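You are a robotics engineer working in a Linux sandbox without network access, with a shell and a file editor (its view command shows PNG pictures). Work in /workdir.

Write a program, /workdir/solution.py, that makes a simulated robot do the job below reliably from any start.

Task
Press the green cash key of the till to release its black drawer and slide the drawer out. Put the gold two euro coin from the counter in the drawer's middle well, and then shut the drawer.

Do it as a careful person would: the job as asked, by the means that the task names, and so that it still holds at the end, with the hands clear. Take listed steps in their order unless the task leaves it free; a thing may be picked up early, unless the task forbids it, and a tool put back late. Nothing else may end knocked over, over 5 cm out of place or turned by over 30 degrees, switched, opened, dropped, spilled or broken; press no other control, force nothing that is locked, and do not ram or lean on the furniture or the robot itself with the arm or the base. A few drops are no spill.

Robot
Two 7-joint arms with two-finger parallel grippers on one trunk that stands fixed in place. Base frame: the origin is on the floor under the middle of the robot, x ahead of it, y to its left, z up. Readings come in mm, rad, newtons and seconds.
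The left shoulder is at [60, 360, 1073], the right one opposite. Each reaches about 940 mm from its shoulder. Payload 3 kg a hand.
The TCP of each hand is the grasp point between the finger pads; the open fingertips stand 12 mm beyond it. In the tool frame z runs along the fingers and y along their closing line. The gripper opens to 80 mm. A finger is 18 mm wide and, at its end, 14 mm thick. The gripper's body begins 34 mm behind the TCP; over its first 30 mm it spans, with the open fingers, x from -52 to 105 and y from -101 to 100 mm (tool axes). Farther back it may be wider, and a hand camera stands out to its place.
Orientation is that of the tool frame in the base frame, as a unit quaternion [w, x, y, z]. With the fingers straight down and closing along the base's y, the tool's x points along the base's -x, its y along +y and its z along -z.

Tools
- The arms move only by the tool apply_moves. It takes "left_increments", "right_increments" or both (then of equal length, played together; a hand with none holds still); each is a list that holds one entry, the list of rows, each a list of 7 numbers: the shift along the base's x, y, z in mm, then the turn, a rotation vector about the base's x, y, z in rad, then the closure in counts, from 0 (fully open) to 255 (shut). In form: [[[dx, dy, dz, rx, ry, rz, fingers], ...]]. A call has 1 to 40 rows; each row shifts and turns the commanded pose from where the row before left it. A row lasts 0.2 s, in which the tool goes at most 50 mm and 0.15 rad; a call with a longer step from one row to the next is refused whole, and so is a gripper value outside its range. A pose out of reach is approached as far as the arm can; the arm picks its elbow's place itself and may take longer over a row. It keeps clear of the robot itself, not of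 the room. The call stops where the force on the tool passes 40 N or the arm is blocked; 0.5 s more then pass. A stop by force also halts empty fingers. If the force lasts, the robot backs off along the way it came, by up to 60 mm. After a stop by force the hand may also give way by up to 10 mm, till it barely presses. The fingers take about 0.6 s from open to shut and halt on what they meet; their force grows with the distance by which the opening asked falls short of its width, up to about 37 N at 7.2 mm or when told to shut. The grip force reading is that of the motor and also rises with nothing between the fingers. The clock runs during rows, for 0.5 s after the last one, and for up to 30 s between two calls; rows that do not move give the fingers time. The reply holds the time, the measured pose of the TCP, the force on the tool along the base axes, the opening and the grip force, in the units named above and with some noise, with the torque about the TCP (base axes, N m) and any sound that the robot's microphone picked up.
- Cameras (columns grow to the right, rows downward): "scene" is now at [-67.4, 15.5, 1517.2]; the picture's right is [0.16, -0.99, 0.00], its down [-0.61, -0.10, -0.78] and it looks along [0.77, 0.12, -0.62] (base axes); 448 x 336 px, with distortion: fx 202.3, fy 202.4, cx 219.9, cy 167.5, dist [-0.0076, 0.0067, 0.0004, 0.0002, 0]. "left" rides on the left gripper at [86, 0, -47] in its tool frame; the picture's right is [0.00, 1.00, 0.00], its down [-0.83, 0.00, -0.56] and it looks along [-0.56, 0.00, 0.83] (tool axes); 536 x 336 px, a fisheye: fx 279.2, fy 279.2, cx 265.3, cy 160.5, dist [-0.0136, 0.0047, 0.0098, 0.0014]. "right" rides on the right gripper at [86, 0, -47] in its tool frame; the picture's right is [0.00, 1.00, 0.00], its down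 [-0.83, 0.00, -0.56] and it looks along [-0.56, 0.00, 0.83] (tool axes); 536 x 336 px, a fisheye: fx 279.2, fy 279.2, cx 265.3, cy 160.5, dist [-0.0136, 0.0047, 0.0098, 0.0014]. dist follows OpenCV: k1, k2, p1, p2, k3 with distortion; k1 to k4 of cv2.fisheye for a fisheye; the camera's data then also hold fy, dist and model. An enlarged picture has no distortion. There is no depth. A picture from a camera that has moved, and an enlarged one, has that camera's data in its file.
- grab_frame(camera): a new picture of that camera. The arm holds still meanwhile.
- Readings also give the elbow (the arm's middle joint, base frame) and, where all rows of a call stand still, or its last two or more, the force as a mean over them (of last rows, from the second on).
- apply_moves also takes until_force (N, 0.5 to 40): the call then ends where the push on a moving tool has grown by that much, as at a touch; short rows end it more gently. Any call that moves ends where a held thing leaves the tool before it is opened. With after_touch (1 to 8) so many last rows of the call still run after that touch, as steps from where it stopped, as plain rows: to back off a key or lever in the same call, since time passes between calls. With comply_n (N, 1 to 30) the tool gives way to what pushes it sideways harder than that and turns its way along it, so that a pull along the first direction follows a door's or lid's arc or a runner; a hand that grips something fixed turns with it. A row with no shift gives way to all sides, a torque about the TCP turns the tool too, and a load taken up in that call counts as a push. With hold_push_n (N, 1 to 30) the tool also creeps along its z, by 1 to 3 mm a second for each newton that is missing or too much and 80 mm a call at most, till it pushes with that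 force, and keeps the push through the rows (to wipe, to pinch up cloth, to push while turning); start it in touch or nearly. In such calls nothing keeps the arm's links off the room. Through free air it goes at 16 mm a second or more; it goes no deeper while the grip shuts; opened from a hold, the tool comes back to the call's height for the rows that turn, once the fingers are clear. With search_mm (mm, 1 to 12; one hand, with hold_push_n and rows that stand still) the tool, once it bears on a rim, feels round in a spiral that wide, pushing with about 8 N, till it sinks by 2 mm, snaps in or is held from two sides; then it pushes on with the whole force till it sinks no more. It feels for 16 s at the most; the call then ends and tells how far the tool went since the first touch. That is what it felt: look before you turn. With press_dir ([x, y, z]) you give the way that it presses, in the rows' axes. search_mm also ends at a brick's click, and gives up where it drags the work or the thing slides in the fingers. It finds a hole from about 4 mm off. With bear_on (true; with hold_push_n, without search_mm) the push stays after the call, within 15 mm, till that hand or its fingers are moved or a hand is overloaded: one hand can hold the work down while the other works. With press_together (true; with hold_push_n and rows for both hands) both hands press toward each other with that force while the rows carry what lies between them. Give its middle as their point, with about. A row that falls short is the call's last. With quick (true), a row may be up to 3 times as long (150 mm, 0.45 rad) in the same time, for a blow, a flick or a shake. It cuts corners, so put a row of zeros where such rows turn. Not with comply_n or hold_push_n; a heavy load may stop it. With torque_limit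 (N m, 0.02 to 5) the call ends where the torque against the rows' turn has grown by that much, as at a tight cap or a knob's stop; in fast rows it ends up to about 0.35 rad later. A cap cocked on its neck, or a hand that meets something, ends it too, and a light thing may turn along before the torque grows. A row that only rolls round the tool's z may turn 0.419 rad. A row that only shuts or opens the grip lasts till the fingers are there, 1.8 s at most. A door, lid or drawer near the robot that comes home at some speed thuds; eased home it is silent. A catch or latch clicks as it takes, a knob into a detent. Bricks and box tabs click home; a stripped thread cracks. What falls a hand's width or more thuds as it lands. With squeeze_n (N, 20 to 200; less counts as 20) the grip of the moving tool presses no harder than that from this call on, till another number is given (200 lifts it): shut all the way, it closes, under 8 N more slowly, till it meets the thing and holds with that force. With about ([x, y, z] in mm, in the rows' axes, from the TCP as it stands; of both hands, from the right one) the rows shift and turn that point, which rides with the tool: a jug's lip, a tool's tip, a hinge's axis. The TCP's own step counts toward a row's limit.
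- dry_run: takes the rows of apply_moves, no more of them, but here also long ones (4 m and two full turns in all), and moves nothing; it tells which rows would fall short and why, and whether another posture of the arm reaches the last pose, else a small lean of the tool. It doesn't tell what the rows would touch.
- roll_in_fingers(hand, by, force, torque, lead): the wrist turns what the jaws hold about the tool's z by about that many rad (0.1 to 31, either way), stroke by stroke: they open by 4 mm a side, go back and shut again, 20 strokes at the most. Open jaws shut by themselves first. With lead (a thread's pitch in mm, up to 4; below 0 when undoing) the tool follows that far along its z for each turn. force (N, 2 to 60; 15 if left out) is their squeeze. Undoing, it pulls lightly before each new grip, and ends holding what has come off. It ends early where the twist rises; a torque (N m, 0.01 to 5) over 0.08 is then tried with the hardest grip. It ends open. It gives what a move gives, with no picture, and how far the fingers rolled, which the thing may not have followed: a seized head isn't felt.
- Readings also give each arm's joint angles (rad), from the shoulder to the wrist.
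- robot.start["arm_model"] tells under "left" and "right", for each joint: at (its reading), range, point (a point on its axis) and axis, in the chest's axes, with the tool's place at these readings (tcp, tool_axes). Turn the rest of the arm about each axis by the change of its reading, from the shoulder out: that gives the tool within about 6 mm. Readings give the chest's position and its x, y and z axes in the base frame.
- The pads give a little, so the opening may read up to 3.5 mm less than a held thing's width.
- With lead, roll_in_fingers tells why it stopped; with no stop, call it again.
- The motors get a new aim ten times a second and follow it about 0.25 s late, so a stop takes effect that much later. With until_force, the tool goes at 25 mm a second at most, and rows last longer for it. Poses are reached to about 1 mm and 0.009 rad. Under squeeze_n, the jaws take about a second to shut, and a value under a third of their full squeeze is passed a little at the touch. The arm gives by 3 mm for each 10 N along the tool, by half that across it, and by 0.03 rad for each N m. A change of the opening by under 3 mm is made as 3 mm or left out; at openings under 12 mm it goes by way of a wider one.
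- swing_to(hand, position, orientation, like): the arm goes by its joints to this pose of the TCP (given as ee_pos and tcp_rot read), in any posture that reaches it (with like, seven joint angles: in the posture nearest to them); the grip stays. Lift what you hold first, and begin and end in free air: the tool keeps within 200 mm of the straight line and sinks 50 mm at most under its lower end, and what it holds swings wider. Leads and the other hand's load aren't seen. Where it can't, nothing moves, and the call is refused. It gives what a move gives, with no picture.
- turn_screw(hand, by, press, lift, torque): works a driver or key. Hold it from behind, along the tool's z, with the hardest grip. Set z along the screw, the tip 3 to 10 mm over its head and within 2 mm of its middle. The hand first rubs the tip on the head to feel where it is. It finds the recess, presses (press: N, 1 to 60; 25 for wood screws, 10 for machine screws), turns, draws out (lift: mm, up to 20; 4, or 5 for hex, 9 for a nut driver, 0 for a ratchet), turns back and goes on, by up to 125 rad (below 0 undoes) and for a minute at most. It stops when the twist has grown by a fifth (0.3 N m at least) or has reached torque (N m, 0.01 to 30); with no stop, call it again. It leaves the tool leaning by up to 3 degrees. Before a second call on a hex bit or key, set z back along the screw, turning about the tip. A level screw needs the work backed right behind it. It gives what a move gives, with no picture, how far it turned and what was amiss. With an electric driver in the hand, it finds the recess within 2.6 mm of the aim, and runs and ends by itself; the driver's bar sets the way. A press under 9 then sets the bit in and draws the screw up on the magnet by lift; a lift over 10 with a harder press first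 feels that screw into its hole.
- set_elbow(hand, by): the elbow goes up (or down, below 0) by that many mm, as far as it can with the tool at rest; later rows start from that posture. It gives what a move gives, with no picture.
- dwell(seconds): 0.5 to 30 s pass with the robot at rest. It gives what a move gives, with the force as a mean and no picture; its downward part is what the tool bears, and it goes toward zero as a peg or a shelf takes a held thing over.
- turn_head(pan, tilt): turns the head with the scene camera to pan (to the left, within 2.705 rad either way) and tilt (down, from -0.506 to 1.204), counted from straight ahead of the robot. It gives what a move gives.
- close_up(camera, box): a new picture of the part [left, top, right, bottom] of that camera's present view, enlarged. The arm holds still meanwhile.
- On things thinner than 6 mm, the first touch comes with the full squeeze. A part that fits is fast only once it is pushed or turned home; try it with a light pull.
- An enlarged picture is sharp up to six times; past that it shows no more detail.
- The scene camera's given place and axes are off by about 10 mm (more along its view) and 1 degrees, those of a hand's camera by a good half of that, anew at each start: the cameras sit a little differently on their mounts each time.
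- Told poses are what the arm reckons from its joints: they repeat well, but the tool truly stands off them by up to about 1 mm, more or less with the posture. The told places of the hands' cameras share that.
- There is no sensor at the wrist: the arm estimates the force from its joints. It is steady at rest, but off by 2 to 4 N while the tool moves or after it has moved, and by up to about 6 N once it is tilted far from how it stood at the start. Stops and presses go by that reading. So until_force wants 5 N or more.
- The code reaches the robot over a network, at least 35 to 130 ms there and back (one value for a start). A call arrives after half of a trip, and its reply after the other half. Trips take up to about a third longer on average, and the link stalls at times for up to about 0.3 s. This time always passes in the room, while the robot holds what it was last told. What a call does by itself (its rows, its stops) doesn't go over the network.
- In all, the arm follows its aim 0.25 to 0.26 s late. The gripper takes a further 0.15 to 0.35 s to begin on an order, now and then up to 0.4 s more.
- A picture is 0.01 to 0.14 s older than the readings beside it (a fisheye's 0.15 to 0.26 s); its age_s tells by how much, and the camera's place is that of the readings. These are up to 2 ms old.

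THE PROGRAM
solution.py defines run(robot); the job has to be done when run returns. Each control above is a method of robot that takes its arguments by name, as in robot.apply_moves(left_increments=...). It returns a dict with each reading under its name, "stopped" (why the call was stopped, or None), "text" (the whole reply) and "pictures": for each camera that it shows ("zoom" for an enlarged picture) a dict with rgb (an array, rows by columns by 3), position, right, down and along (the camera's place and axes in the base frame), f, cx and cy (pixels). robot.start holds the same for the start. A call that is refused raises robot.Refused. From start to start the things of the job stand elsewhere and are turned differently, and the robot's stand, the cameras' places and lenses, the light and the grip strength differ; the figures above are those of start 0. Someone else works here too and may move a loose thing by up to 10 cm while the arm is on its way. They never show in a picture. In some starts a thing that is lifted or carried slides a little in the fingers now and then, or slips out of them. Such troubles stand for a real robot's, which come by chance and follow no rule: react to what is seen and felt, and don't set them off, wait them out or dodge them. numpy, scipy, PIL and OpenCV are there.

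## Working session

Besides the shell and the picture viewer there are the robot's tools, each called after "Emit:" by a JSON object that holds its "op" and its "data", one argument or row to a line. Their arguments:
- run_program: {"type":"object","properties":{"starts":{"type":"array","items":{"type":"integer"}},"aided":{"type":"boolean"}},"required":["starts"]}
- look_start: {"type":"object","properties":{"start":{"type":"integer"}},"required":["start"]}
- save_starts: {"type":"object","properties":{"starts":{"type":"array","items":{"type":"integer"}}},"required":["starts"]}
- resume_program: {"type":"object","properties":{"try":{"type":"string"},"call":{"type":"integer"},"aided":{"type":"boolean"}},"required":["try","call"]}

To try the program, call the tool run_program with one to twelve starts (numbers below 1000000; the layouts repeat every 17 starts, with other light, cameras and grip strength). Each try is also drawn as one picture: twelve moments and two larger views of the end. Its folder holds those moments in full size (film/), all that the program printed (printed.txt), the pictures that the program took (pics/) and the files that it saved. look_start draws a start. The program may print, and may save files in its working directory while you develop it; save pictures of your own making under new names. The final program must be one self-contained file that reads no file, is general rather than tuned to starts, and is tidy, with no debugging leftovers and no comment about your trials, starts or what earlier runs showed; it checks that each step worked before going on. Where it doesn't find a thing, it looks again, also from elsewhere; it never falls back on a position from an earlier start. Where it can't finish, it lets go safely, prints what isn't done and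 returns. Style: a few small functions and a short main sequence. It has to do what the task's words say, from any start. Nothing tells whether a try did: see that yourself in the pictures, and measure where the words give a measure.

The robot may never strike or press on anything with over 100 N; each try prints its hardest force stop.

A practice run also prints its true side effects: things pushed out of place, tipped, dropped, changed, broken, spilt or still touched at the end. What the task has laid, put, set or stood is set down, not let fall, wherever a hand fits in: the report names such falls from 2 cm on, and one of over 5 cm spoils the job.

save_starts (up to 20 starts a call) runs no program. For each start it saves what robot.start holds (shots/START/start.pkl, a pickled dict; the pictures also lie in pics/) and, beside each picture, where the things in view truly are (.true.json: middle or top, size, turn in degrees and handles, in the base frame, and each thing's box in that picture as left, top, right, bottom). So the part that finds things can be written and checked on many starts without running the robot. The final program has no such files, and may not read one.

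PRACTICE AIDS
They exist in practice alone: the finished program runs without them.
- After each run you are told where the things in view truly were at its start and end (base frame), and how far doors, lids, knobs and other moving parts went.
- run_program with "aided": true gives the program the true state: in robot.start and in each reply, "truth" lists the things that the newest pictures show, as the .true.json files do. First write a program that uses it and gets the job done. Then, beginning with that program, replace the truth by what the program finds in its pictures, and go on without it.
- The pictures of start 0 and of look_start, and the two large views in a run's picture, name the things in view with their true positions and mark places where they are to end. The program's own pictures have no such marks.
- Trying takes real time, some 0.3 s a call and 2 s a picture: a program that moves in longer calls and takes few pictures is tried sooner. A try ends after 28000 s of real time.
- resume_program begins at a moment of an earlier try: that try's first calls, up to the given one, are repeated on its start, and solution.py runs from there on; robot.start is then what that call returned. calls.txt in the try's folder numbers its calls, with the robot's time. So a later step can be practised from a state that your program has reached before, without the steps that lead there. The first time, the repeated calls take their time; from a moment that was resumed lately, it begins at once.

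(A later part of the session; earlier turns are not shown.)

Emit:
{"op": "run_program", "data": {
  "starts": [6013,6014,6015,6016,6017,6018,6019,6020,6021,6022,6023,6024]
}}

```text
start 6013: the program ran to its end; ended at 172 s after 116 calls; force stops 0; side effects: none; picture: runs/045_start6013/film.png
truly, at the start (base frame, mm): cash key middle [847.0, -47.0, 994.0], slid to -0.0 (shut 0.0, open 4.0); cash drawer middle [868.0, 69.0, 884.0], slid to 0.0 (shut 0.0, open 220.0); two euro coin middle [326.0, 45.0, 851.0], turned -90.0 degrees; card key middle [887.0, -47.0, 994.0], slid to -0.0 (shut 0.0, open 4.0); double zero key middle [846.0, 33.0, 994.0], slid to -0.0 (shut 0.0, open 4.0); three key middle [887.0, -3.0, 994.0], slid to -0.0 (shut 0.0, open 4.0); plus key middle [927.0, -47.0, 994.0], slid to -0.0 (shut 0.0, open 4.0); zero key middle [846.0, 69.0, 994.0], slid to -0.0 (shut 0.0, open 4.0); two key middle [886.0, 33.0, 994.0], slid to -0.0 (shut 0.0, open 4.0); six key middle [927.0, -3.0, 994.0], slid to -0.0 (shut 0.0, open 4.0)
truly, at the end (base frame, mm): cash key middle [847.0, -47.0, 994.0], slid to -0.0 (shut 0.0, open 4.0); cash drawer middle [868.0, 69.0, 884.0], slid to -0.0 (shut 0.0, open 220.0); two euro coin middle [833.0, 66.0, 865.0], turned -14.0 degrees; double zero key middle [846.0, 33.0, 994.0], slid to -0.0 (shut 0.0, open 4.0); zero key middle [846.0, 69.0, 994.0], slid to -0.0 (shut 0.0, open 4.0); two key middle [886.0, 33.0, 994.0], slid to -0.0 (shut 0.0, open 4.0); one key middle [886.0, 69.0, 994.0], slid to -0.0 (shut 0.0, open 4.0); three key middle [887.0, -3.0, 994.0], slid to -0.0 (shut 0.0, open 4.0); till power switch middle [861.0, 159.0, 992.0], turned to -8.0 degrees (shut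 8.0, open -8.0); card key middle [887.0, -47.0, 994.0], slid to -0.0 (shut 0.0, open 4.0); five key middle [926.0, 33.0, 994.0], slid to -0.0 (shut 0.0, open 4.0); four key middle [926.0, 69.0, 994.0], slid to -0.0 (shut 0.0, open 4.0); six key middle [927.0, -3.0, 994.0], slid to -0.0 (shut 0.0, open 4.0); plus key middle [927.0, -47.0, 994.0], slid to -0.0 (shut 0.0, open 4.0); screw cap middle [558.0, 497.0, 1010.0], turned -90.0 degrees; eight key middle [966.0, 34.0, 994.0], slid to -0.0 (shut 0.0, open 4.0)
truly, parts that move: cash key slides from 0 (shut) to 4 (open) mm: -0 at the start, -0 to 3.8 on the way, -0 at the end; cash drawer slides from 0 (shut) to 220 (open) mm: 0 at the start, 0 to 215.6 on the way, -0 at the end; card key slides from 0 (shut) to 4 (open) mm: -0 at the start, -0 to -0 on the way, -0 at the end; double zero key slides from 0 (shut) to 4 (open) mm: -0 at the start, -0 to -0 on the way, -0 at the end; three key slides from 0 (shut) to 4 (open) mm: -0 at the start, -0 to -0 on the way, -0 at the end; plus key slides from 0 (shut) to 4 (open) mm: -0 at the start, -0 to -0 on the way, -0 at the end; zero key slides from 0 (shut) to 4 (open) mm: -0 at the start, -0 to -0 on the way, -0 at the end; two key slides from 0 (shut) to 4 (open) mm: -0 at the start, -0 to -0 on the way, -0 at the end
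Looking again: the coin slipped out of the fingers.
Looking again: the coin slipped out of the fingers.
Done: the coin lies in the middle well and the drawer is shut.

start 6014: the program ran to its end; ended at 177 s after 116 calls; force stops 1, the hardest at 40 N; side effects: none; picture: runs/045_start6014/film.png
truly, at the start (base frame, mm): cash key middle [825.0, -115.0, 994.0], slid to -0.0 (shut 0.0, open 4.0); cash drawer middle [855.0, -1.0, 884.0], slid to 0.0 (shut 0.0, open 220.0); two euro coin middle [313.0, 17.0, 851.0], turned -94.0 degrees; screw cap middle [579.0, 450.0, 1010.0], turned -94.0 degrees; drum tap middle [905.0, 311.0, 1160.0], turned to 0.0 degrees (shut 0.0, open 90.0); card reader five key middle [503.0, 239.0, 881.0], slid to -0.0 (shut 0.0, open 2.0); card reader middle [544.0, 242.0, 876.0], turned -86.0 degrees; card reader enter key middle [472.0, 220.0, 875.0], slid to -0.0 (shut 0.0, open 2.0); card reader cancel key middle [469.0, 253.0, 875.0], slid to -0.0 (shut 0.0, open 2.0); screw cap middle [605.0, 538.0, 1010.0], turned -94.0 degrees; till power switch middle [854.0, 90.0, 992.0], turned to -8.0 degrees (shut 8.0, open -8.0); empty refill bottle middle [579.0, 450.0, 932.0], turned -94.0 degrees
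truly, at the end (base frame, mm): cash key middle [825.0, -115.0, 994.0], slid to -0.0 (shut 0.0, open 4.0); cash drawer middle [855.0, -1.0, 884.0], slid to -0.0 (shut 0.0, open 220.0); two euro coin middle [816.0, 2.0, 865.0], turned -49.0 degrees; double zero key middle [830.0, -35.0, 994.0], slid to -0.0 (shut 0.0, open 4.0); zero key middle [833.0, 1.0, 994.0], slid to -0.0 (shut 0.0, open 4.0); two key middle [870.0, -38.0, 994.0], slid to -0.0 (shut 0.0, open 4.0); one key middle [873.0, -2.0, 994.0], slid to -0.0 (shut 0.0, open 4.0); three key middle [868.0, -74.0, 994.0], slid to -0.0 (shut 0.0, open 4.0); till power switch middle [854.0, 90.0, 992.0], turned to -8.0 degrees (shut 8.0, open -8.0); card key middle [864.0, -118.0, 994.0], slid to -0.0 (shut 0.0, open 4.0); five key middle [910.0, -41.0, 994.0], slid to -0.0 (shut 0.0, open 4.0); four key middle [912.0, -5.0, 994.0], slid to -0.0 (shut 0.0, open 4.0); six key middle [907.0, -76.0, 994.0], slid to -0.0 (shut 0.0, open 4.0); plus key middle [904.0, -120.0, 994.0], slid to -0.0 (shut 0.0, open 4.0); screw cap middle [579.0, 450.0, 1010.0], turned -94.0 degrees; eight key middle [950.0, -43.0, 994.0], slid to -0.0 (shut 0.0, open 4.0)
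truly, parts that move: cash key slides from 0 (shut) to 4 (open) mm: -0 at the start, -0 to 3.7 on the way, -0 at the end; cash drawer slides from 0 (shut) to 220 (open) mm: 0 at the start, 0 to 215.1 on the way, -0 at the end; drum tap turns from 0 (shut) to 90 (open) degrees: 0 at the start, 0 to 0 on the way, 0 at the end; card reader five key slides from 0 (shut) to 2 (open) mm: -0 at the start, -0 to -0 on the way, -0 at the end; card reader enter key slides from 0 (shut) to 2 (open) mm: -0 at the start, -0 to -0 on the way, -0 at the end; card reader cancel key slides from 0 (shut) to 2 (open) mm: -0 at the start, -0 to -0 on the way, -0 at the end; till power switch turns from 8 (shut) to -8 (open) degrees: -8 at the start, -8 to -8 on the way, -8 at the end; card key slides from 0 (shut) to 4 (open) mm: -0 at the start, -0 to -0 on the way, -0 at the end
Looking again: the coin is no longer where it was seen.
Done: the coin lies in the middle well and the drawer is shut.

start 6015: the program ran to its end; ended at 135 s after 92 calls; force stops 0; side effects: none; picture: runs/045_start6015/film.png
truly, at the start (base frame, mm): cash key middle [870.0, -38.0, 994.0], slid to -0.0 (shut 0.0, open 4.0); cash drawer middle [905.0, 75.0, 884.0], slid to 0.0 (shut 0.0, open 220.0); two euro coin middle [364.0, 117.0, 851.0], turned -97.0 degrees; screw cap middle [649.0, 537.0, 1010.0], turned -97.0 degrees; card reader five key middle [564.0, 330.0, 881.0], slid to -0.0 (shut 0.0, open 2.0); card reader cancel key middle [531.0, 346.0, 875.0], slid to -0.0 (shut 0.0, open 2.0); card reader enter key middle [532.0, 313.0, 875.0], slid to -0.0 (shut 0.0, open 2.0); screw cap middle [679.0, 625.0, 1010.0], turned -97.0 degrees; card reader middle [605.0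, 331.0, 876.0], turned -89.0 degrees; desk bell middle [408.0, 364.0, 881.0], turned -97.0 degrees
truly, at the end (base frame, mm): cash key middle [870.0, -38.0, 994.0], slid to -0.0 (shut 0.0, open 4.0); cash drawer middle [905.0, 75.0, 884.0], slid to -0.0 (shut 0.0, open 220.0); two euro coin middle [868.0, 81.0, 865.0], turned -99.0 degrees; double zero key middle [879.0, 42.0, 994.0], slid to -0.0 (shut 0.0, open 4.0); zero key middle [883.0, 78.0, 994.0], slid to -0.0 (shut 0.0, open 4.0); two key middle [919.0, 37.0, 994.0], slid to -0.0 (shut 0.0, open 4.0); one key middle [923.0, 73.0, 994.0], slid to -0.0 (shut 0.0, open 4.0); three key middle [915.0, 2.0, 994.0], slid to -0.0 (shut 0.0, open 4.0); till power switch middle [909.0, 165.0, 992.0], turned to -8.0 degrees (shut 8.0, open -8.0); card key middle [910.0, -42.0, 994.0], slid to -0.0 (shut 0.0, open 4.0); five key middle [959.0, 33.0, 994.0], slid to -0.0 (shut 0.0, open 4.0); four key middle [963.0, 69.0, 994.0], slid to -0.0 (shut 0.0, open 4.0); six key middle [954.0, -3.0, 994.0], slid to -0.0 (shut 0.0, open 4.0); plus key middle [949.0, -47.0, 994.0], slid to -0.0 (shut 0.0, open 4.0); eight key middle [998.0, 28.0, 994.0], slid to -0.0 (shut 0.0, open 4.0); seven key middle [1002.0, 64.0, 994.0], slid to -0.0 (shut 0.0, open 4.0)
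truly, parts that move: cash key slides from 0 (shut) to 4 (open) mm: -0 at the start, -0 to 3.7 on the way, -0 at the end; cash drawer slides from 0 (shut) to 220 (open) mm: 0 at the start, 0 to 214.8 on the way, -0 at the end; card reader five key slides from 0 (shut) to 2 (open) mm: -0 at the start, -0 to -0 on the way, -0 at the end; card reader cancel key slides from 0 (shut) to 2 (open) mm: -0 at the start, -0 to -0 on the way, -0 at the end; card reader enter key slides from 0 (shut) to 2 (open) mm: -0 at the start, -0 to -0 on the way, -0 at the end; card key slides from 0 (shut) to 4 (open) mm: -0 at the start, -0 to -0 on the way, -0 at the end; double zero key slides from 0 (shut) to 4 (open) mm: -0 at the start, -0 to -0 on the way, -0 at the end; three key slides from 0 (shut) to 4 (open) mm: -0 at the start, -0 to -0 on the way, -0 at the end
Done: the coin lies in the middle well and the drawer is shut.

start 6016: the program ran to its end; ended at 134 s after 92 calls; force stops 0; side effects: none; picture: runs/045_start6016/film.png
truly, at the start (base frame, mm): cash key middle [833.0, -95.0, 994.0], slid to -0.0 (shut 0.0, open 4.0); cash drawer middle [851.0, 21.0, 884.0], slid to 0.0 (shut 0.0, open 220.0); two euro coin middle [310.0, -16.0, 851.0], turned -88.0 degrees; screw cap middle [530.0, 441.0, 1010.0], turned -88.0 degrees; drum tap middle [869.0, 336.0, 1160.0], turned to 0.0 degrees (shut 0.0, open 90.0); screw cap middle [547.0, 532.0, 1010.0], turned -88.0 degrees; card reader five key middle [476.0, 224.0, 881.0], slid to -0.0 (shut 0.0, open 2.0); card reader middle [517.0, 231.0, 876.0], turned -80.0 degrees; card reader cancel key middle [442.0, 234.0, 875.0], slid to -0.0 (shut 0.0, open 2.0); card reader enter key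 middle [447.0, 202.0, 875.0], slid to -0.0 (shut 0.0, open 2.0); empty refill bottle middle [530.0, 441.0, 932.0], turned -88.0 degrees
truly, at the end (base frame, mm): cash key middle [833.0, -95.0, 994.0], slid to -0.0 (shut 0.0, open 4.0); cash drawer middle [851.0, 21.0, 884.0], slid to -0.0 (shut 0.0, open 220.0); two euro coin middle [808.0, 19.0, 865.0], turned -89.0 degrees; double zero key middle [830.0, -15.0, 994.0], slid to -0.0 (shut 0.0, open 4.0); zero key middle [829.0, 21.0, 994.0], slid to -0.0 (shut 0.0, open 4.0); two key middle [870.0, -14.0, 994.0], slid to -0.0 (shut 0.0, open 4.0); one key middle [869.0, 22.0, 994.0], slid to -0.0 (shut 0.0, open 4.0); three key middle [871.0, -50.0, 994.0], slid to -0.0 (shut 0.0, open 4.0); till power switch middle [841.0, 111.0, 992.0], turned to -8.0 degrees (shut 8.0, open -8.0); card key middle [873.0, -94.0, 994.0], slid to -0.0 (shut 0.0, open 4.0); five key middle [910.0, -13.0, 994.0], slid to -0.0 (shut 0.0, open 4.0); four key middle [909.0, 23.0, 994.0], slid to -0.0 (shut 0.0, open 4.0); six key middle [911.0, -49.0, 994.0], slid to -0.0 (shut 0.0, open 4.0); plus key middle [913.0, -93.0, 994.0], slid to -0.0 (shut 0.0, open 4.0); screw cap middle [530.0, 441.0, 1010.0], turned -88.0 degrees; eight key middle [950.0, -11.0, 994.0], slid to -0.0 (shut 0.0, open 4.0)
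truly, parts that move: cash key slides from 0 (shut) to 4 (open) mm: -0 at the start, -0 to 3.6 on the way, -0 at the end; cash drawer slides from 0 (shut) to 220 (open) mm: 0 at the start, 0 to 214 on the way, -0 at the end; drum tap turns from 0 (shut) to 90 (open) degrees: 0 at the start, 0 to 0 on the way, 0 at the end; card reader five key slides from 0 (shut) to 2 (open) mm: -0 at the start, -0 to -0 on the way, -0 at the end; card reader cancel key slides from 0 (shut) to 2 (open) mm: -0 at the start, -0 to -0 on the way, -0 at the end; card reader enter key slides from 0 (shut) to 2 (open) mm: -0 at the start, -0 to -0 on the way, -0 at the end; double zero key slides from 0 (shut) to 4 (open) mm: -0 at the start, -0 to -0 on the way, -0 at the end; card key slides from 0 (shut) to 4 (open) mm: -0 at the start, -0 to -0 on the way, -0 at the end
Done: the coin lies in the middle well and the drawer is shut.

start 6017: the program ran to its end; ended at 140 s after 92 calls; force stops 0; side effects: none; picture: runs/045_start6017/film.png
truly, at the start (base frame, mm): cash key middle [920.0, -69.0, 994.0], slid to -0.0 (shut 0.0, open 4.0); cash drawer middle [944.0, 46.0, 884.0], slid to 0.0 (shut 0.0, open 220.0); two euro coin middle [401.0, 33.0, 851.0], turned -91.0 degrees; screw cap middle [641.0, 480.0, 1010.0], turned -91.0 degrees; card reader five key middle [578.0, 265.0, 881.0], slid to -0.0 (shut 0.0, open 2.0); card reader enter key middle [548.0, 244.0, 875.0], slid to -0.0 (shut 0.0, open 2.0); card reader cancel key middle [544.0, 277.0, 875.0], slid to -0.0 (shut 0.0, open 2.0); drum tap middle [975.0, 360.0, 1160.0], turned to 0.0 degrees (shut 0.0, open 90.0); card reader middle [619.0, 270.0, 876.0], turned -83.0 degrees
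truly, at the end (base frame, mm): cash key middle [920.0, -69.0, 994.0], slid to -0.0 (shut 0.0, open 4.0); cash drawer middle [944.0, 46.0, 884.0], slid to -0.0 (shut 0.0, open 220.0); two euro coin middle [911.0, 48.0, 865.0], turned -93.0 degrees; double zero key middle [921.0, 11.0, 994.0], slid to -0.0 (shut 0.0, open 4.0); zero key middle [922.0, 47.0, 994.0], slid to -0.0 (shut 0.0, open 4.0); two key middle [961.0, 10.0, 994.0], slid to -0.0 (shut 0.0, open 4.0); one key middle [962.0, 46.0, 994.0], slid to -0.0 (shut 0.0, open 4.0); three key middle [961.0, -26.0, 994.0], slid to -0.0 (shut 0.0, open 4.0); till power switch middle [938.0, 137.0, 992.0], turned to -8.0 degrees (shut 8.0, open -8.0); card key middle [960.0, -70.0, 994.0], slid to -0.0 (shut 0.0, open 4.0); five key middle [1001.0, 10.0, 994.0], slid to -0.0 (shut 0.0, open 4.0); four key middle [1002.0, 46.0, 994.0], slid to -0.0 (shut 0.0, open 4.0); six key middle [1001.0, -26.0, 994.0], slid to -0.0 (shut 0.0, open 4.0); plus key middle [1000.0, -70.0, 994.0], slid to -0.0 (shut 0.0, open 4.0); eight key middle [1041.0, 9.0, 994.0], slid to -0.0 (shut 0.0, open 4.0); seven key middle [1042.0, 45.0, 994.0], slid to -0.0 (shut 0.0, open 4.0)
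truly, parts that move: cash key slides from 0 (shut) to 4 (open) mm: -0 at the start, -0 to 3.8 on the way, -0 at the end; cash drawer slides from 0 (shut) to 220 (open) mm: 0 at the start, 0 to 215.9 on the way, -0 at the end; card reader five key slides from 0 (shut) to 2 (open) mm: -0 at the start, -0 to -0 on the way, -0 at the end; card reader enter key slides from 0 (shut) to 2 (open) mm: -0 at the start, -0 to -0 on the way, -0 at the end; card reader cancel key slides from 0 (shut) to 2 (open) mm: -0 at the start, -0 to -0 on the way, -0 at the end; drum tap turns from 0 (shut) to 90 (open) degrees: 0 at the start, 0 to 0 on the way, 0 at the end; double zero key slides from 0 (shut) to 4 (open) mm: -0 at the start, -0 to -0 on the way, -0 at the end; card key slides from 0 (shut) to 4 (open) mm: -0 at the start, -0 to -0 on the way, -0 at the end
Done: the coin lies in the middle well and the drawer is shut.

start 6018: the program ran to its end; ended at 137 s after 92 calls; force stops 0; side effects: none; picture: runs/045_start6018/film.png
truly, at the start (base frame, mm): cash key middle [891.0, -8.0, 994.0], slid to -0.0 (shut 0.0, open 4.0); cash drawer middle [905.0, 109.0, 884.0], slid to 0.0 (shut 0.0, open 220.0); two euro coin middle [366.0, 51.0, 851.0], turned -86.0 degrees; screw cap middle [568.0, 516.0, 1010.0], turned -86.0 degrees
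truly, at the end (base frame, mm): cash key middle [891.0, -8.0, 994.0], slid to -0.0 (shut 0.0, open 4.0); cash drawer middle [905.0, 109.0, 884.0], slid to -0.0 (shut 0.0, open 220.0); two euro coin middle [867.0, 106.0, 865.0], turned -86.0 degrees; double zero key middle [885.0, 72.0, 994.0], slid to -0.0 (shut 0.0, open 4.0); zero key middle [883.0, 108.0, 994.0], slid to -0.0 (shut 0.0, open 4.0); two key middle [925.0, 75.0, 994.0], slid to -0.0 (shut 0.0, open 4.0); one key middle [923.0, 111.0, 994.0], slid to -0.0 (shut 0.0, open 4.0); three key middle [928.0, 39.0, 994.0], slid to -0.0 (shut 0.0, open 4.0); till power switch middle [892.0, 199.0, 992.0], turned to -8.0 degrees (shut 8.0, open -8.0); card key middle [931.0, -5.0, 994.0], slid to -0.0 (shut 0.0, open 4.0); five key middle [965.0, 78.0, 994.0], slid to -0.0 (shut 0.0, open 4.0); four key middle [963.0, 113.0, 994.0], slid to -0.0 (shut 0.0, open 4.0); six key middle [968.0, 42.0, 994.0], slid to -0.0 (shut 0.0, open 4.0); plus key middle [971.0, -2.0, 994.0], slid to -0.0 (shut 0.0, open 4.0); eight key middle [1005.0, 80.0, 994.0], slid to -0.0 (shut 0.0, open 4.0); seven key middle [1003.0, 116.0, 994.0], slid to -0.0 (shut 0.0, open 4.0)
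truly, parts that move: cash key slides from 0 (shut) to 4 (open) mm: -0 at the start, -0 to 3.6 on the way, -0 at the end; cash drawer slides from 0 (shut) to 220 (open) mm: 0 at the start, 0 to 215.6 on the way, -0 at the end; double zero key slides from 0 (shut) to 4 (open) mm: -0 at the start, -0 to -0 on the way, -0 at the end; card key slides from 0 (shut) to 4 (open) mm: -0 at the start, -0 to -0 on the way, -0 at the end; three key slides from 0 (shut) to 4 (open) mm: -0 at the start, -0 to -0 on the way, -0 at the end; zero key slides from 0 (shut) to 4 (open) mm: -0 at the start, -0 to -0 on the way, -0 at the end; two key slides from 0 (shut) to 4 (open) mm: -0 at the start, -0 to -0 on the way, -0 at the end; plus key slides from 0 (shut) to 4 (open) mm: -0 at the start, -0 to -0 on the way, -0 at the end
Done: the coin lies in the middle well and the drawer is shut.

start 6019: the program ran to its end; ended at 139 s after 92 calls; force stops 0; side effects: none; picture: runs/045_start6019/film.png
truly, at the start (base frame, mm): cash key middle [843.0, -33.0, 994.0], slid to -0.0 (shut 0.0, open 4.0); cash drawer middle [857.0, 84.0, 884.0], slid to 0.0 (shut 0.0, open 220.0); two euro coin middle [318.0, 25.0, 851.0], turned -86.0 degrees; screw cap middle [520.0, 491.0, 1010.0], turned -86.0 degrees; drum tap middle [862.0, 400.0, 1160.0], turned to 0.0 degrees (shut 0.0, open 90.0); screw cap middle [533.0, 582.0, 1010.0], turned -86.0 degrees; card reader five key middle [475.0, 272.0, 881.0], slid to -0.0 (shut 0.0, open 2.0); card reader middle [515.0, 280.0, 876.0], turned -78.0 degrees; card reader enter key middle [447.0, 249.0, 875.0], slid to -0.0 (shut 0.0, open 2.0); card reader cancel key middle [440.0, 281.0, 875.0], slid to -0.0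 (shut 0.0, open 2.0); till power switch middle [844.0, 173.0, 992.0], turned to -8.0 degrees (shut 8.0, open -8.0); empty refill bottle middle [520.0, 491.0, 932.0], turned -86.0 degrees; zero key middle [835.0, 83.0, 994.0], slid to -0.0 (shut 0.0, open 4.0)
truly, at the end (base frame, mm): cash key middle [843.0, -33.0, 994.0], slid to -0.0 (shut 0.0, open 4.0); cash drawer middle [857.0, 84.0, 884.0], slid to -0.0 (shut 0.0, open 220.0); two euro coin middle [822.0, 82.0, 865.0], turned -87.0 degrees; double zero key middle [838.0, 47.0, 994.0], slid to -0.0 (shut 0.0, open 4.0); zero key middle [835.0, 83.0, 994.0], slid to -0.0 (shut 0.0, open 4.0); two key middle [878.0, 50.0, 994.0], slid to -0.0 (shut 0.0, open 4.0); one key middle [875.0, 85.0, 994.0], slid to -0.0 (shut 0.0, open 4.0); three key middle [880.0, 14.0, 994.0], slid to -0.0 (shut 0.0, open 4.0); till power switch middle [844.0, 173.0, 992.0], turned to -8.0 degrees (shut 8.0, open -8.0); card key middle [883.0, -30.0, 994.0], slid to -0.0 (shut 0.0, open 4.0); five key middle [917.0, 52.0, 994.0], slid to -0.0 (shut 0.0, open 4.0); four key middle [915.0, 88.0, 994.0], slid to -0.0 (shut 0.0, open 4.0); six key middle [920.0, 17.0, 994.0], slid to -0.0 (shut 0.0, open 4.0); plus key middle [923.0, -27.0, 994.0], slid to -0.0 (shut 0.0, open 4.0); screw cap middle [520.0, 491.0, 1010.0], turned -86.0 degrees; eight key middle [957.0, 55.0, 994.0], slid to -0.0 (shut 0.0, open 4.0)
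truly, parts that move: cash key slides from 0 (shut) to 4 (open) mm: -0 at the start, -0 to 3.9 on the way, -0 at the end; cash drawer slides from 0 (shut) to 220 (open) mm: 0 at the start, 0 to 213.9 on the way, -0 at the end; drum tap turns from 0 (shut) to 90 (open) degrees: 0 at the start, 0 to 0 on the way, 0 at the end; card reader five key slides from 0 (shut) to 2 (open) mm: -0 at the start, -0 to -0 on the way, -0 at the end; card reader enter key slides from 0 (shut) to 2 (open) mm: -0 at the start, -0 to -0 on the way, -0 at the end; card reader cancel key slides from 0 (shut) to 2 (open) mm: -0 at the start, -0 to -0 on the way, -0 at the end; till power switch turns from 8 (shut) to -8 (open) degrees: -8 at the start, -8 to -8 on the way, -8 at the end; zero key slides from 0 (shut) to 4 (open) mm: -0 at the start, -0 to -0 on the way, -0 at the end
Done: the coin lies in the middle well and the drawer is shut.

start 6020: the program ran to its end; ended at 139 s after 92 calls; force stops 0; side effects: none; picture: runs/045_start6020/film.png
truly, at the start (base frame, mm): cash key middle [839.0, -62.0, 994.0], slid to -0.0 (shut 0.0, open 4.0); cash drawer middle [862.0, 54.0, 884.0], slid to 0.0 (shut 0.0, open 220.0); two euro coin middle [320.0, 43.0, 851.0], turned -91.0 degrees; card reader enter key middle [468.0, 254.0, 875.0], slid to -0.0 (shut 0.0, open 2.0); card reader five key middle [498.0, 274.0, 881.0], slid to -0.0 (shut 0.0, open 2.0); screw cap middle [562.0, 489.0, 1010.0], turned -91.0 degrees; card reader cancel key middle [464.0, 287.0, 875.0], slid to -0.0 (shut 0.0, open 2.0); card reader middle [539.0, 279.0, 876.0], turned -83.0 degrees; bank card middle [397.0, 142.0, 850.0], turned -79.0 degrees; desk bell middle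 [339.0, 292.0, 881.0], turned -91.0 degrees
truly, at the end (base frame, mm): cash key middle [839.0, -62.0, 994.0], slid to -0.0 (shut 0.0, open 4.0); cash drawer middle [862.0, 54.0, 884.0], slid to -0.0 (shut 0.0, open 220.0); two euro coin middle [823.0, 57.0, 865.0], turned -91.0 degrees; double zero key middle [840.0, 18.0, 994.0], slid to -0.0 (shut 0.0, open 4.0); zero key middle [840.0, 54.0, 994.0], slid to -0.0 (shut 0.0, open 4.0); two key middle [880.0, 18.0, 994.0], slid to -0.0 (shut 0.0, open 4.0); one key middle [880.0, 54.0, 994.0], slid to -0.0 (shut 0.0, open 4.0); three key middle [879.0, -18.0, 994.0], slid to -0.0 (shut 0.0, open 4.0); till power switch middle [857.0, 144.0, 992.0], turned to -8.0 degrees (shut 8.0, open -8.0); card key middle [879.0, -62.0, 994.0], slid to -0.0 (shut 0.0, open 4.0); five key middle [920.0, 17.0, 994.0], slid to -0.0 (shut 0.0, open 4.0); four key middle [920.0, 53.0, 994.0], slid to -0.0 (shut 0.0, open 4.0); six key middle [919.0, -19.0, 994.0], slid to -0.0 (shut 0.0, open 4.0); plus key middle [919.0, -63.0, 994.0], slid to -0.0 (shut 0.0, open 4.0); screw cap middle [562.0, 489.0, 1010.0], turned -91.0 degrees; eight key middle [960.0, 16.0, 994.0], slid to -0.0 (shut 0.0, open 4.0)
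truly, parts that move: cash key slides from 0 (shut) to 4 (open) mm: -0 at the start, -0 to 3.7 on the way, -0 at the end; cash drawer slides from 0 (shut) to 220 (open) mm: 0 at the start, 0 to 212.5 on the way, -0 at the end; card reader enter key slides from 0 (shut) to 2 (open) mm: -0 at the start, -0 to -0 on the way, -0 at the end; card reader five key slides from 0 (shut) to 2 (open) mm: -0 at the start, -0 to -0 on the way, -0 at the end; card reader cancel key slides from 0 (shut) to 2 (open) mm: -0 at the start, -0 to -0 on the way, -0 at the end; card key slides from 0 (shut) to 4 (open) mm: -0 at the start, -0 to -0 on the way, -0 at the end; double zero key slides from 0 (shut) to 4 (open) mm: -0 at the start, -0 to -0 on the way, -0 at the end; three key slides from 0 (shut) to 4 (open) mm: -0 at the start, -0 to -0 on the way, -0 at the end
Done: the coin lies in the middle well and the drawer is shut.

start 6021: the program ran to its end; ended at 130 s after 88 calls; force stops 0; side effects: coin tipped; coin was dropped, not set down; two euro coin was let fall 8 cm into its place; picture: runs/045_start6021/film.png
truly, at the start (base frame, mm): cash key middle [894.0, -65.0, 994.0], slid to -0.0 (shut 0.0, open 4.0); cash drawer middle [911.0, 52.0, 884.0], slid to 0.0 (shut 0.0, open 220.0); two euro coin middle [370.0, 5.0, 851.0], turned -87.0 degrees; screw cap middle [583.0, 466.0, 1010.0], turned -87.0 degrees; card reader five key middle [533.0, 248.0, 881.0], slid to -0.0 (shut 0.0, open 2.0); drum tap middle [923.0, 367.0, 1160.0], turned to 0.0 degrees (shut 0.0, open 90.0); card reader enter key middle [504.0, 226.0, 875.0], slid to -0.0 (shut 0.0, open 2.0); card reader cancel key middle [498.0, 258.0, 875.0], slid to -0.0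 (shut 0.0, open 2.0); card reader middle [573.0, 256.0, 876.0], turned -79.0 degrees; dip dish middle [468.0, -40.0, 865.0], turned -87.0 degrees
truly, at the end (base frame, mm): cash key middle [894.0, -65.0, 994.0], slid to -0.0 (shut 0.0, open 4.0); cash drawer middle [911.0, 52.0, 884.0], slid to -0.0 (shut 0.0, open 220.0); two euro coin middle [855.0, 55.0, 865.0], turned 49.0 degrees; double zero key middle [891.0, 15.0, 994.0], slid to -0.0 (shut 0.0, open 4.0); zero key middle [889.0, 51.0, 994.0], slid to -0.0 (shut 0.0, open 4.0); two key middle [931.0, 17.0, 994.0], slid to -0.0 (shut 0.0, open 4.0); one key middle [929.0, 53.0, 994.0], slid to -0.0 (shut 0.0, open 4.0); three key middle [932.0, -19.0, 994.0], slid to -0.0 (shut 0.0, open 4.0); till power switch middle [900.0, 141.0, 992.0], turned to -8.0 degrees (shut 8.0, open -8.0); card key middle [934.0, -63.0, 994.0], slid to -0.0 (shut 0.0, open 4.0); five key middle [971.0, 19.0, 994.0], slid to -0.0 (shut 0.0, open 4.0); four key middle [969.0, 55.0, 994.0], slid to -0.0 (shut 0.0, open 4.0); six key middle [972.0, -17.0, 994.0], slid to -0.0 (shut 0.0, open 4.0); plus key middle [974.0, -61.0, 994.0], slid to -0.0 (shut 0.0, open 4.0); screw cap middle [583.0, 466.0, 1010.0], turned -87.0 degrees; eight key middle [1010.0, 21.0, 994.0], slid to -0.0 (shut 0.0, open 4.0)
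truly, parts that move: cash key slides from 0 (shut) to 4 (open) mm: -0 at the start, -0 to 3.8 on the way, -0 at the end; cash drawer slides from 0 (shut) to 220 (open) mm: 0 at the start, 0 to 214.9 on the way, -0 at the end; card reader five key slides from 0 (shut) to 2 (open) mm: -0 at the start, -0 to -0 on the way, -0 at the end; drum tap turns from 0 (shut) to 90 (open) degrees: 0 at the start, 0 to 0 on the way, 0 at the end; card reader enter key slides from 0 (shut) to 2 (open) mm: -0 at the start, -0 to -0 on the way, -0 at the end; card reader cancel key slides from 0 (shut) to 2 (open) mm: -0 at the start, -0 to -0 on the way, -0 at the end; double zero key slides from 0 (shut) to 4 (open) mm: -0 at the start, -0 to -0 on the way, -0 at the end; card key slides from 0 (shut) to 4 (open) mm: -0 at the start, -0 to -0 on the way, -0 at the end
Looking again: the coin slipped out of the fingers.
Done: the coin lies in the middle well and the drawer is shut.

start 6022: the program ran to its end; ended at 184 s after 124 calls; force stops 0; side effects: none; picture: runs/045_start6022/film.png
truly, at the start (base frame, mm): cash key middle [928.0, -102.0, 994.0], slid to -0.0 (shut 0.0, open 4.0); cash drawer middle [959.0, 12.0, 884.0], slid to 0.0 (shut 0.0, open 220.0); two euro coin middle [417.0, 35.0, 851.0], turned -95.0 degrees
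truly, at the end (base frame, mm): cash key middle [928.0, -102.0, 994.0], slid to -0.0 (shut 0.0, open 4.0); cash drawer middle [959.0, 12.0, 884.0], slid to -0.0 (shut 0.0, open 220.0); two euro coin middle [918.0, 16.0, 865.0], turned -47.0 degrees; double zero key middle [934.0, -22.0, 994.0], slid to -0.0 (shut 0.0, open 4.0); zero key middle [937.0, 14.0, 994.0], slid to -0.0 (shut 0.0, open 4.0); two key middle [974.0, -25.0, 994.0], slid to -0.0 (shut 0.0, open 4.0); one key middle [977.0, 11.0, 994.0], slid to -0.0 (shut 0.0, open 4.0); three key middle [971.0, -61.0, 994.0], slid to -0.0 (shut 0.0, open 4.0); till power switch middle [960.0, 102.0, 992.0], turned to -8.0 degrees (shut 8.0, open -8.0); card key middle [968.0, -105.0, 994.0], slid to -0.0 (shut 0.0, open 4.0); five key middle [1014.0, -28.0, 994.0], slid to -0.0 (shut 0.0, open 4.0); four key middle [1017.0, 8.0, 994.0], slid to -0.0 (shut 0.0, open 4.0); six key middle [1011.0, -64.0, 994.0], slid to -0.0 (shut 0.0, open 4.0); plus key middle [1008.0, -108.0, 994.0], slid to -0.0 (shut 0.0, open 4.0); eight key middle [1054.0, -32.0, 994.0], slid to -0.0 (shut 0.0, open 4.0); seven key middle [1057.0, 4.0, 994.0], slid to -0.0 (shut 0.0, open 4.0)
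truly, parts that move: cash key slides from 0 (shut) to 4 (open) mm: -0 at the start, -0 to 3.7 on the way, -0 at the end; cash drawer slides from 0 (shut) to 220 (open) mm: 0 at the start, 0 to 215.2 on the way, -0 at the end; card key slides from 0 (shut) to 4 (open) mm: -0 at the start, -0 to -0 on the way, -0 at the end; double zero key slides from 0 (shut) to 4 (open) mm: -0 at the start, -0 to -0 on the way, -0 at the end; three key slides from 0 (shut) to 4 (open) mm: -0 at the start, -0 to -0 on the way, -0 at the end; zero key slides from 0 (shut) to 4 (open) mm: -0 at the start, -0 to -0 on the way, -0 at the end; two key slides from 0 (shut) to 4 (open) mm: -0 at the start, -0 to -0 on the way, -0 at the end; plus key slides from 0 (shut) to 4 (open) mm: -0 at the start, -0 to -0 on the way, -0 at the end
Looking again: the coin slipped out of the fingers.
Done: the coin lies in the middle well and the drawer is shut.

start 6023: the program ran to its end; ended at 146 s after 94 calls; force stops 0; side effects: none; picture: runs/045_start6023/film.png
truly, at the start (base frame, mm): cash key middle [861.0, -15.0, 994.0], slid to -0.0 (shut 0.0, open 4.0); cash drawer middle [893.0, 99.0, 884.0], slid to 0.0 (shut 0.0, open 220.0); two euro coin middle [351.0, 126.0, 851.0], turned -95.0 degrees; screw cap middle [624.0, 554.0, 1010.0], turned -95.0 degrees; card reader five key middle [545.0, 344.0, 881.0], slid to -0.0 (shut 0.0, open 2.0); card reader enter key middle [514.0, 326.0, 875.0], slid to -0.0 (shut 0.0, open 2.0); dip dish middle [441.0, 68.0, 865.0], turned -95.0 degrees; card reader cancel key middle [512.0, 359.0, 875.0], slid to -0.0 (shut 0.0, open 2.0); card reader middle [586.0, 346.0, 876.0], turned -87.0 degrees; screw cap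 middle [652.0, 642.0, 1010.0], turned -95.0 degrees; drum tap middle [948.0, 409.0, 1160.0], turned to 0.0 degrees (shut 0.0, open 90.0)
truly, at the end (base frame, mm): cash key middle [861.0, -15.0, 994.0], slid to -0.0 (shut 0.0, open 4.0); cash drawer middle [893.0, 99.0, 884.0], slid to -0.0 (shut 0.0, open 220.0); two euro coin middle [858.0, 100.0, 865.0], turned -97.0 degrees; double zero key middle [868.0, 65.0, 994.0], slid to -0.0 (shut 0.0, open 4.0); zero key middle [871.0, 101.0, 994.0], slid to -0.0 (shut 0.0, open 4.0); two key middle [908.0, 61.0, 994.0], slid to -0.0 (shut 0.0, open 4.0); one key middle [911.0, 97.0, 994.0], slid to -0.0 (shut 0.0, open 4.0); three key middle [905.0, 25.0, 994.0], slid to -0.0 (shut 0.0, open 4.0); till power switch middle [894.0, 189.0, 992.0], turned to -8.0 degrees (shut 8.0, open -8.0); card key middle [901.0, -18.0, 994.0], slid to -0.0 (shut 0.0, open 4.0); five key middle [948.0, 58.0, 994.0], slid to -0.0 (shut 0.0, open 4.0); four key middle [951.0, 94.0, 994.0], slid to -0.0 (shut 0.0, open 4.0); six key middle [944.0, 22.0, 994.0], slid to -0.0 (shut 0.0, open 4.0); plus key middle [941.0, -22.0, 994.0], slid to -0.0 (shut 0.0, open 4.0); eight key middle [987.0, 54.0, 994.0], slid to -0.0 (shut 0.0, open 4.0); seven key middle [990.0, 90.0, 994.0], slid to -0.0 (shut 0.0, open 4.0)
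truly, parts that move: cash key slides from 0 (shut) to 4 (open) mm: -0 at the start, -0 to 3.7 on the way, -0 at the end; cash drawer slides from 0 (shut) to 220 (open) mm: 0 at the start, 0 to 214.7 on the way, -0 at the end; card reader five key slides from 0 (shut) to 2 (open) mm: -0 at the start, -0 to -0 on the way, -0 at the end; card reader enter key slides from 0 (shut) to 2 (open) mm: -0 at the start, -0 to -0 on the way, -0 at the end; card reader cancel key slides from 0 (shut) to 2 (open) mm: -0 at the start, -0 to -0 on the way, -0 at the end; drum tap turns from 0 (shut) to 90 (open) degrees: 0 at the start, 0 to 0 on the way, 0 at the end; card key slides from 0 (shut) to 4 (open) mm: -0 at the start, -0 to -0 on the way, -0 at the end; double zero key slides from 0 (shut) to 4 (open) mm: -0 at the start, -0 to -0 on the way, -0 at the end
Done: the coin lies in the middle well and the drawer is shut.

start 6024: the program ran to its end; ended at 143 s after 92 calls; force stops 0; side effects: none; picture: runs/045_start6024/film.png
truly, at the start (base frame, mm): cash key middle [824.0, -101.0, 994.0], slid to -0.0 (shut 0.0, open 4.0); cash drawer middle [854.0, 13.0, 884.0], slid to 0.0 (shut 0.0, open 220.0); two euro coin middle [312.0, 31.0, 851.0], turned -94.0 degrees; screw cap middle [578.0, 463.0, 1010.0], turned -94.0 degrees; card reader five key middle [502.0, 253.0, 881.0], slid to -0.0 (shut 0.0, open 2.0); card reader enter key middle [471.0, 234.0, 875.0], slid to -0.0 (shut 0.0, open 2.0); card reader cancel key middle [469.0, 267.0, 875.0], slid to -0.0 (shut 0.0, open 2.0); card reader middle [543.0, 255.0, 876.0], turned -86.0 degrees; drum tap middle [904.0, 324.0, 1160.0], turned to 0.0 degrees (shut 0.0, open 90.0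); desk bell middle [344.0, 279.0, 881.0], turned -94.0 degrees; bank card middle [394.0, 126.0, 850.0], turned -82.0 degrees; screw cap middle [604.0, 552.0, 1010.0], turned -94.0 degrees
truly, at the end (base frame, mm): cash key middle [824.0, -101.0, 994.0], slid to -0.0 (shut 0.0, open 4.0); cash drawer middle [854.0, 13.0, 884.0], slid to -0.0 (shut 0.0, open 220.0); two euro coin middle [821.0, 17.0, 865.0], turned -95.0 degrees; double zero key middle [829.0, -22.0, 994.0], slid to -0.0 (shut 0.0, open 4.0); zero key middle [832.0, 14.0, 994.0], slid to -0.0 (shut 0.0, open 4.0); two key middle [869.0, -25.0, 994.0], slid to -0.0 (shut 0.0, open 4.0); one key middle [872.0, 11.0, 994.0], slid to -0.0 (shut 0.0, open 4.0); three key middle [867.0, -60.0, 994.0], slid to -0.0 (shut 0.0, open 4.0); till power switch middle [853.0, 103.0, 992.0], turned to -8.0 degrees (shut 8.0, open -8.0); card key middle [863.0, -104.0, 994.0], slid to -0.0 (shut 0.0, open 4.0); five key middle [909.0, -27.0, 994.0], slid to -0.0 (shut 0.0, open 4.0); four key middle [912.0, 9.0, 994.0], slid to -0.0 (shut 0.0, open 4.0); six key middle [906.0, -63.0, 994.0], slid to -0.0 (shut 0.0, open 4.0); plus key middle [903.0, -107.0, 994.0], slid to -0.0 (shut 0.0, open 4.0); screw cap middle [578.0, 463.0, 1010.0], turned -94.0 degrees; eight key middle [949.0, -30.0, 994.0], slid to -0.0 (shut 0.0, open 4.0)
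truly, parts that move: cash key slides from 0 (shut) to 4 (open) mm: -0 at the start, -0 to 3.7 on the way, -0 at the end; cash drawer slides from 0 (shut) to 220 (open) mm: 0 at the start, 0 to 214 on the way, -0 at the end; card reader five key slides from 0 (shut) to 2 (open) mm: -0 at the start, -0 to -0 on the way, -0 at the end; card reader enter key slides from 0 (shut) to 2 (open) mm: -0 at the start, -0 to -0 on the way, -0 at the end; card reader cancel key slides from 0 (shut) to 2 (open) mm: -0 at the start, -0 to -0 on the way, -0 at the end; drum tap turns from 0 (shut) to 90 (open) degrees: 0 at the start, 0 to 0 on the way, 0 at the end; card key slides from 0 (shut) to 4 (open) mm: -0 at the start, -0 to -0 on the way, -0 at the end; double zero key slides from 0 (shut) to 4 (open) mm: -0 at the start, -0 to -0 on the way, -0 at the end
Done: the coin lies in the middle well and the drawer is shut.
```

```bash
cd /workdir && ls runs/045_start6014 runs/045_start6021; cat runs/045_start6014/calls.txt | sed -n 50,110p | cut -c1-220; echo; sed -n 52,80p runs/045_start6021/calls.txt | cut -c1-220
```

```text
runs/045_start6014:
calls.txt
film
film.png
pics
printed.txt
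solution.py

runs/045_start6021:
calls.txt
film
film.png
pics
printed.txt
solution.py
50 79.9 s apply_moves
51 80.8 s apply_moves
52 80.9 s grab_frame
53 82.7 s apply_moves
54 83.5 s apply_moves
55 83.6 s grab_frame
56 84.9 s apply_moves
57 86.3 s apply_moves
58 90.2 s apply_moves
59 91.0 s apply_moves
60 91.1 s grab_frame
61 94.8 s apply_moves
62 95.6 s apply_moves
63 95.7 s grab_frame
64 99.3 s apply_moves
65 100.2 s apply_moves
66 100.3 s grab_frame
67 101.3 s apply_moves
68 103.5 s apply_moves
69 104.4 s apply_moves
70 104.5 s grab_frame
71 105.5 s apply_moves
72 106.3 s apply_moves
73 106.4 s grab_frame
74 108.7 s apply_moves
75 109.5 s apply_moves
76 109.6 s grab_frame
77 110.5 s apply_moves
78 112.9 s apply_moves
79 116.9 s apply_moves
80 117.9 s apply_moves
81 118.0 s grab_frame
82 121.8 s apply_moves
83 122.6 s apply_moves
84 122.8 s grab_frame
85 126.4 s apply_moves
86 127.2 s apply_moves
87 127.3 s grab_frame
88 131.8 s apply_moves
89 133.7 s apply_moves
90 135.0 s apply_moves
91 135.8 s apply_moves
92 137.0 s apply_moves
93 138.6 s apply_moves
94 139.4 s apply_moves
95 141.4 s apply_moves
96 143.6 s apply_moves
97 144.4 s apply_moves
98 146.2 s apply_moves
99 148.2 s apply_moves
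100 149.4 s apply_moves
101 151.2 s apply_moves
102 152.8 s apply_moves
103 153.6 s apply_moves
104 153.7 s grab_frame
105 154.9 s apply_moves
106 156.6 s apply_moves
107 158.3 s apply_moves
108 163.7 s apply_moves
109 169.8 s apply_moves
110 170.9 s apply_moves

52 78.9 s grab_frame
53 80.5 s apply_moves
54 81.2 s apply_moves
55 81.3 s grab_frame
56 82.5 s apply_moves
57 83.9 s apply_moves
58 87.9 s apply_moves
59 88.6 s apply_moves
60 88.7 s grab_frame
61 92.3 s apply_moves
62 93.0 s apply_moves
63 93.1 s grab_frame
64 94.5 s apply_moves
65 96.2 s apply_moves
66 97.3 s apply_moves
67 98.1 s apply_moves
68 99.3 s apply_moves
69 100.8 s apply_moves
70 101.6 s apply_moves
71 102.8 s apply_moves
72 104.7 s apply_moves
73 105.9 s apply_moves
74 107.0 s apply_moves
75 107.8 s apply_moves
76 107.8 s grab_frame
77 108.6 s apply_moves
78 110.0 s apply_moves
79 111.5 s apply_moves
80 116.9 s apply_moves
```

View /workdir/runs/045_start6021/film.png

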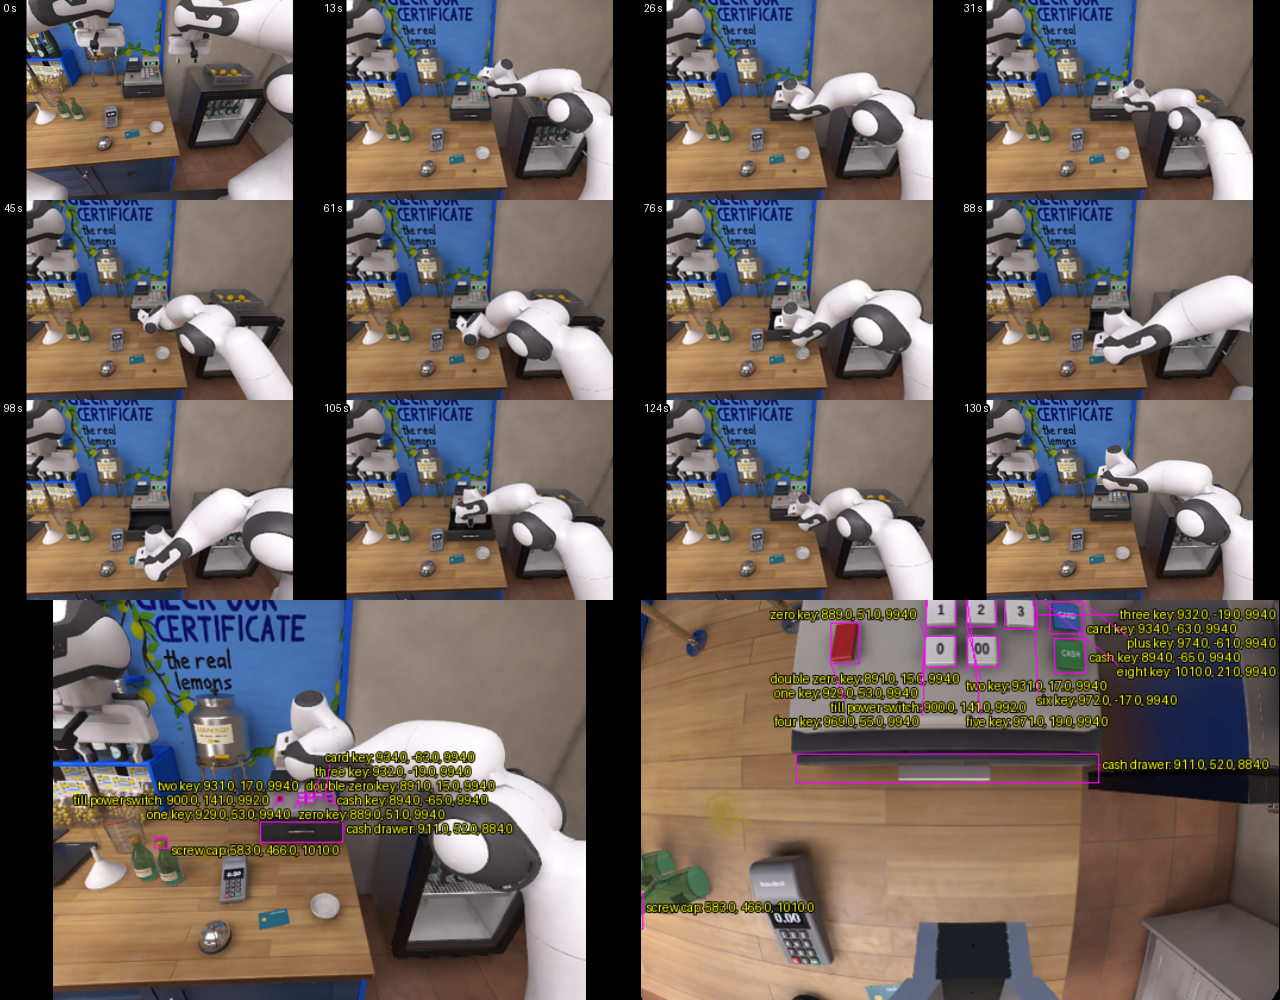

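```bash
cd /workdir && cat dev/trace.py dev/f.sh && cat main.py dev/trace.py > solution.py && ls runs/045_start6014/pics | grep png
```

```text
# ---- development tracing (appended to main.py, not part of the final program)
import time as _time
def _log(*a):
    with open('log.txt', 'a') as f: print(*a, file=f)
np.set_printoptions(precision=1, suppress=True, linewidth=200)
_T = [None]
_play = Arm.play
def _p(self, steps, **o):
    _r = self.read
    box = {}
    def rd(r): box['r'] = r; return _r(r)
    self.read = rd
    try: return _play(self, steps, **o)
    finally:
        del self.read
        r = box['r']; s = r['stopped']
        _log(f"  {r['time']:6.1f} {self.side[0]} n={len(steps)}", _T[0].local(self.pos) if _T[0] else self.pos, 'w', self.width, 'F', r[self.side + '_force'], o or '', r.get('heard') or '', (s or '').replace('the force on the tool changed by as much as was asked', 'touch').split(';')[0][:90], 'G', r[self.side + '_gripper_force'], 'M', np.array(r[self.side + '_moment']), 'q', np.array(r[self.side + '_joint angles']), 'el', np.round(r[self.side + '_elbow']))
Arm.play = _p
def _fmt(r):
    if isinstance(r, Till): _T[0] = r; return f'Till(key={r.at(KEYS[0])} tab={r.at([-10, 0, 66])} yaw={r.yaw:.4f})'
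    if isinstance(r, dict): return 'pic'
    if isinstance(r, list): return str(np.round(r, 2).tolist())
    if isinstance(r, float): return f'{r:.2f}'
    if isinstance(r, tuple): return ' '.join(_fmt(x) for x in r)
    if isinstance(r, np.ndarray): return str(np.round(r, 3 if r.shape == (6,) else 1).tolist())
    return str(r)
def _wrap(n):
    f = globals()[n]
    def g(*a, **k):
        if not n.startswith(('find', 'fit', 'drawer_out')): _log('>', n)
        t = _time.process_time()
        try: r = f(*a, **k)
        except Exception as e: _log('!', n, repr(e)); raise
        if r is not None or n.startswith('find'): _log('=', n, _fmt(r), f'({_time.process_time() - t:.1f}s)')
        return r
    globals()[n] = g
import types as _ty
for _n, _f in list(globals().items()):
    if isinstance(_f, _ty.FunctionType) and _n[0] != '_' and _n not in ('axes', 'remount', 'project', 'plan_view', 'coloured', 'wooden', 'key_blobs', 'least_squares', 'run', 'disc_scores', 'fftconvolve', 'find_peaks', 'look_at_counter'): _wrap(_n)

_re = Arm.raise_elbow
def _raise(self):
    _r = self.read
    def rd(r): _log('  elbow', r['text'][:0], r['stopped'], np.array(r[self.side + '_joint angles']), np.round(r[self.side + '_elbow']), _T[0].local(np.array(r[self.side + '_ee_pos']))); return _r(r)
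    self.read = rd
    try: _re(self)
    finally: del self.read
Arm.raise_elbow = _raise
import pickle as _pk, inspect as _insp
_look, _n = Arm.look, [0]
def _lk(self):
    pic = _look(self); _n[0] += 1
    _pk.dump(dict(pic=dict(pic), truth=None, till=_T[0].pose.copy(), out=_T[0].out, tcp=self.pos.copy(), att=self.attitude.copy(), who=_insp.stack()[1].function), open(f'd{_n[0]:02d}.pkl', 'wb'))
    return pic
Arm.look = _lk
_ds = disc_scores
def disc_scores(rgb):
    s = _ds(rgb); _log('  best disc', round(float(s[30:-30, 30:-30].max()), 2), f'd{_n[0]:02d}'); return s
#!/bin/bash
sed -e 's/ q \[.*//' -e 's/  */ /g' -e 's/ (right hand)//' -e "s/{'until_force': \([0-9]*\)}/uf\1/" -e 's/stopped in row/row/' -e 's/ ([0-9.]*s)$//' | cut -c1-${1:-140}
000_left.png
000_right.png
000_scene.png
002_zoom.png
007_right.png
011_right.png
014_right.png
018_right.png
055_right.png
065_right.png
068_right.png
075_right.png
079_right.png
082_right.png
087_right.png
090_right.png
094_right.png
100_right.png
103_right.png
107_right.png
127_right.png
139_right.png
```

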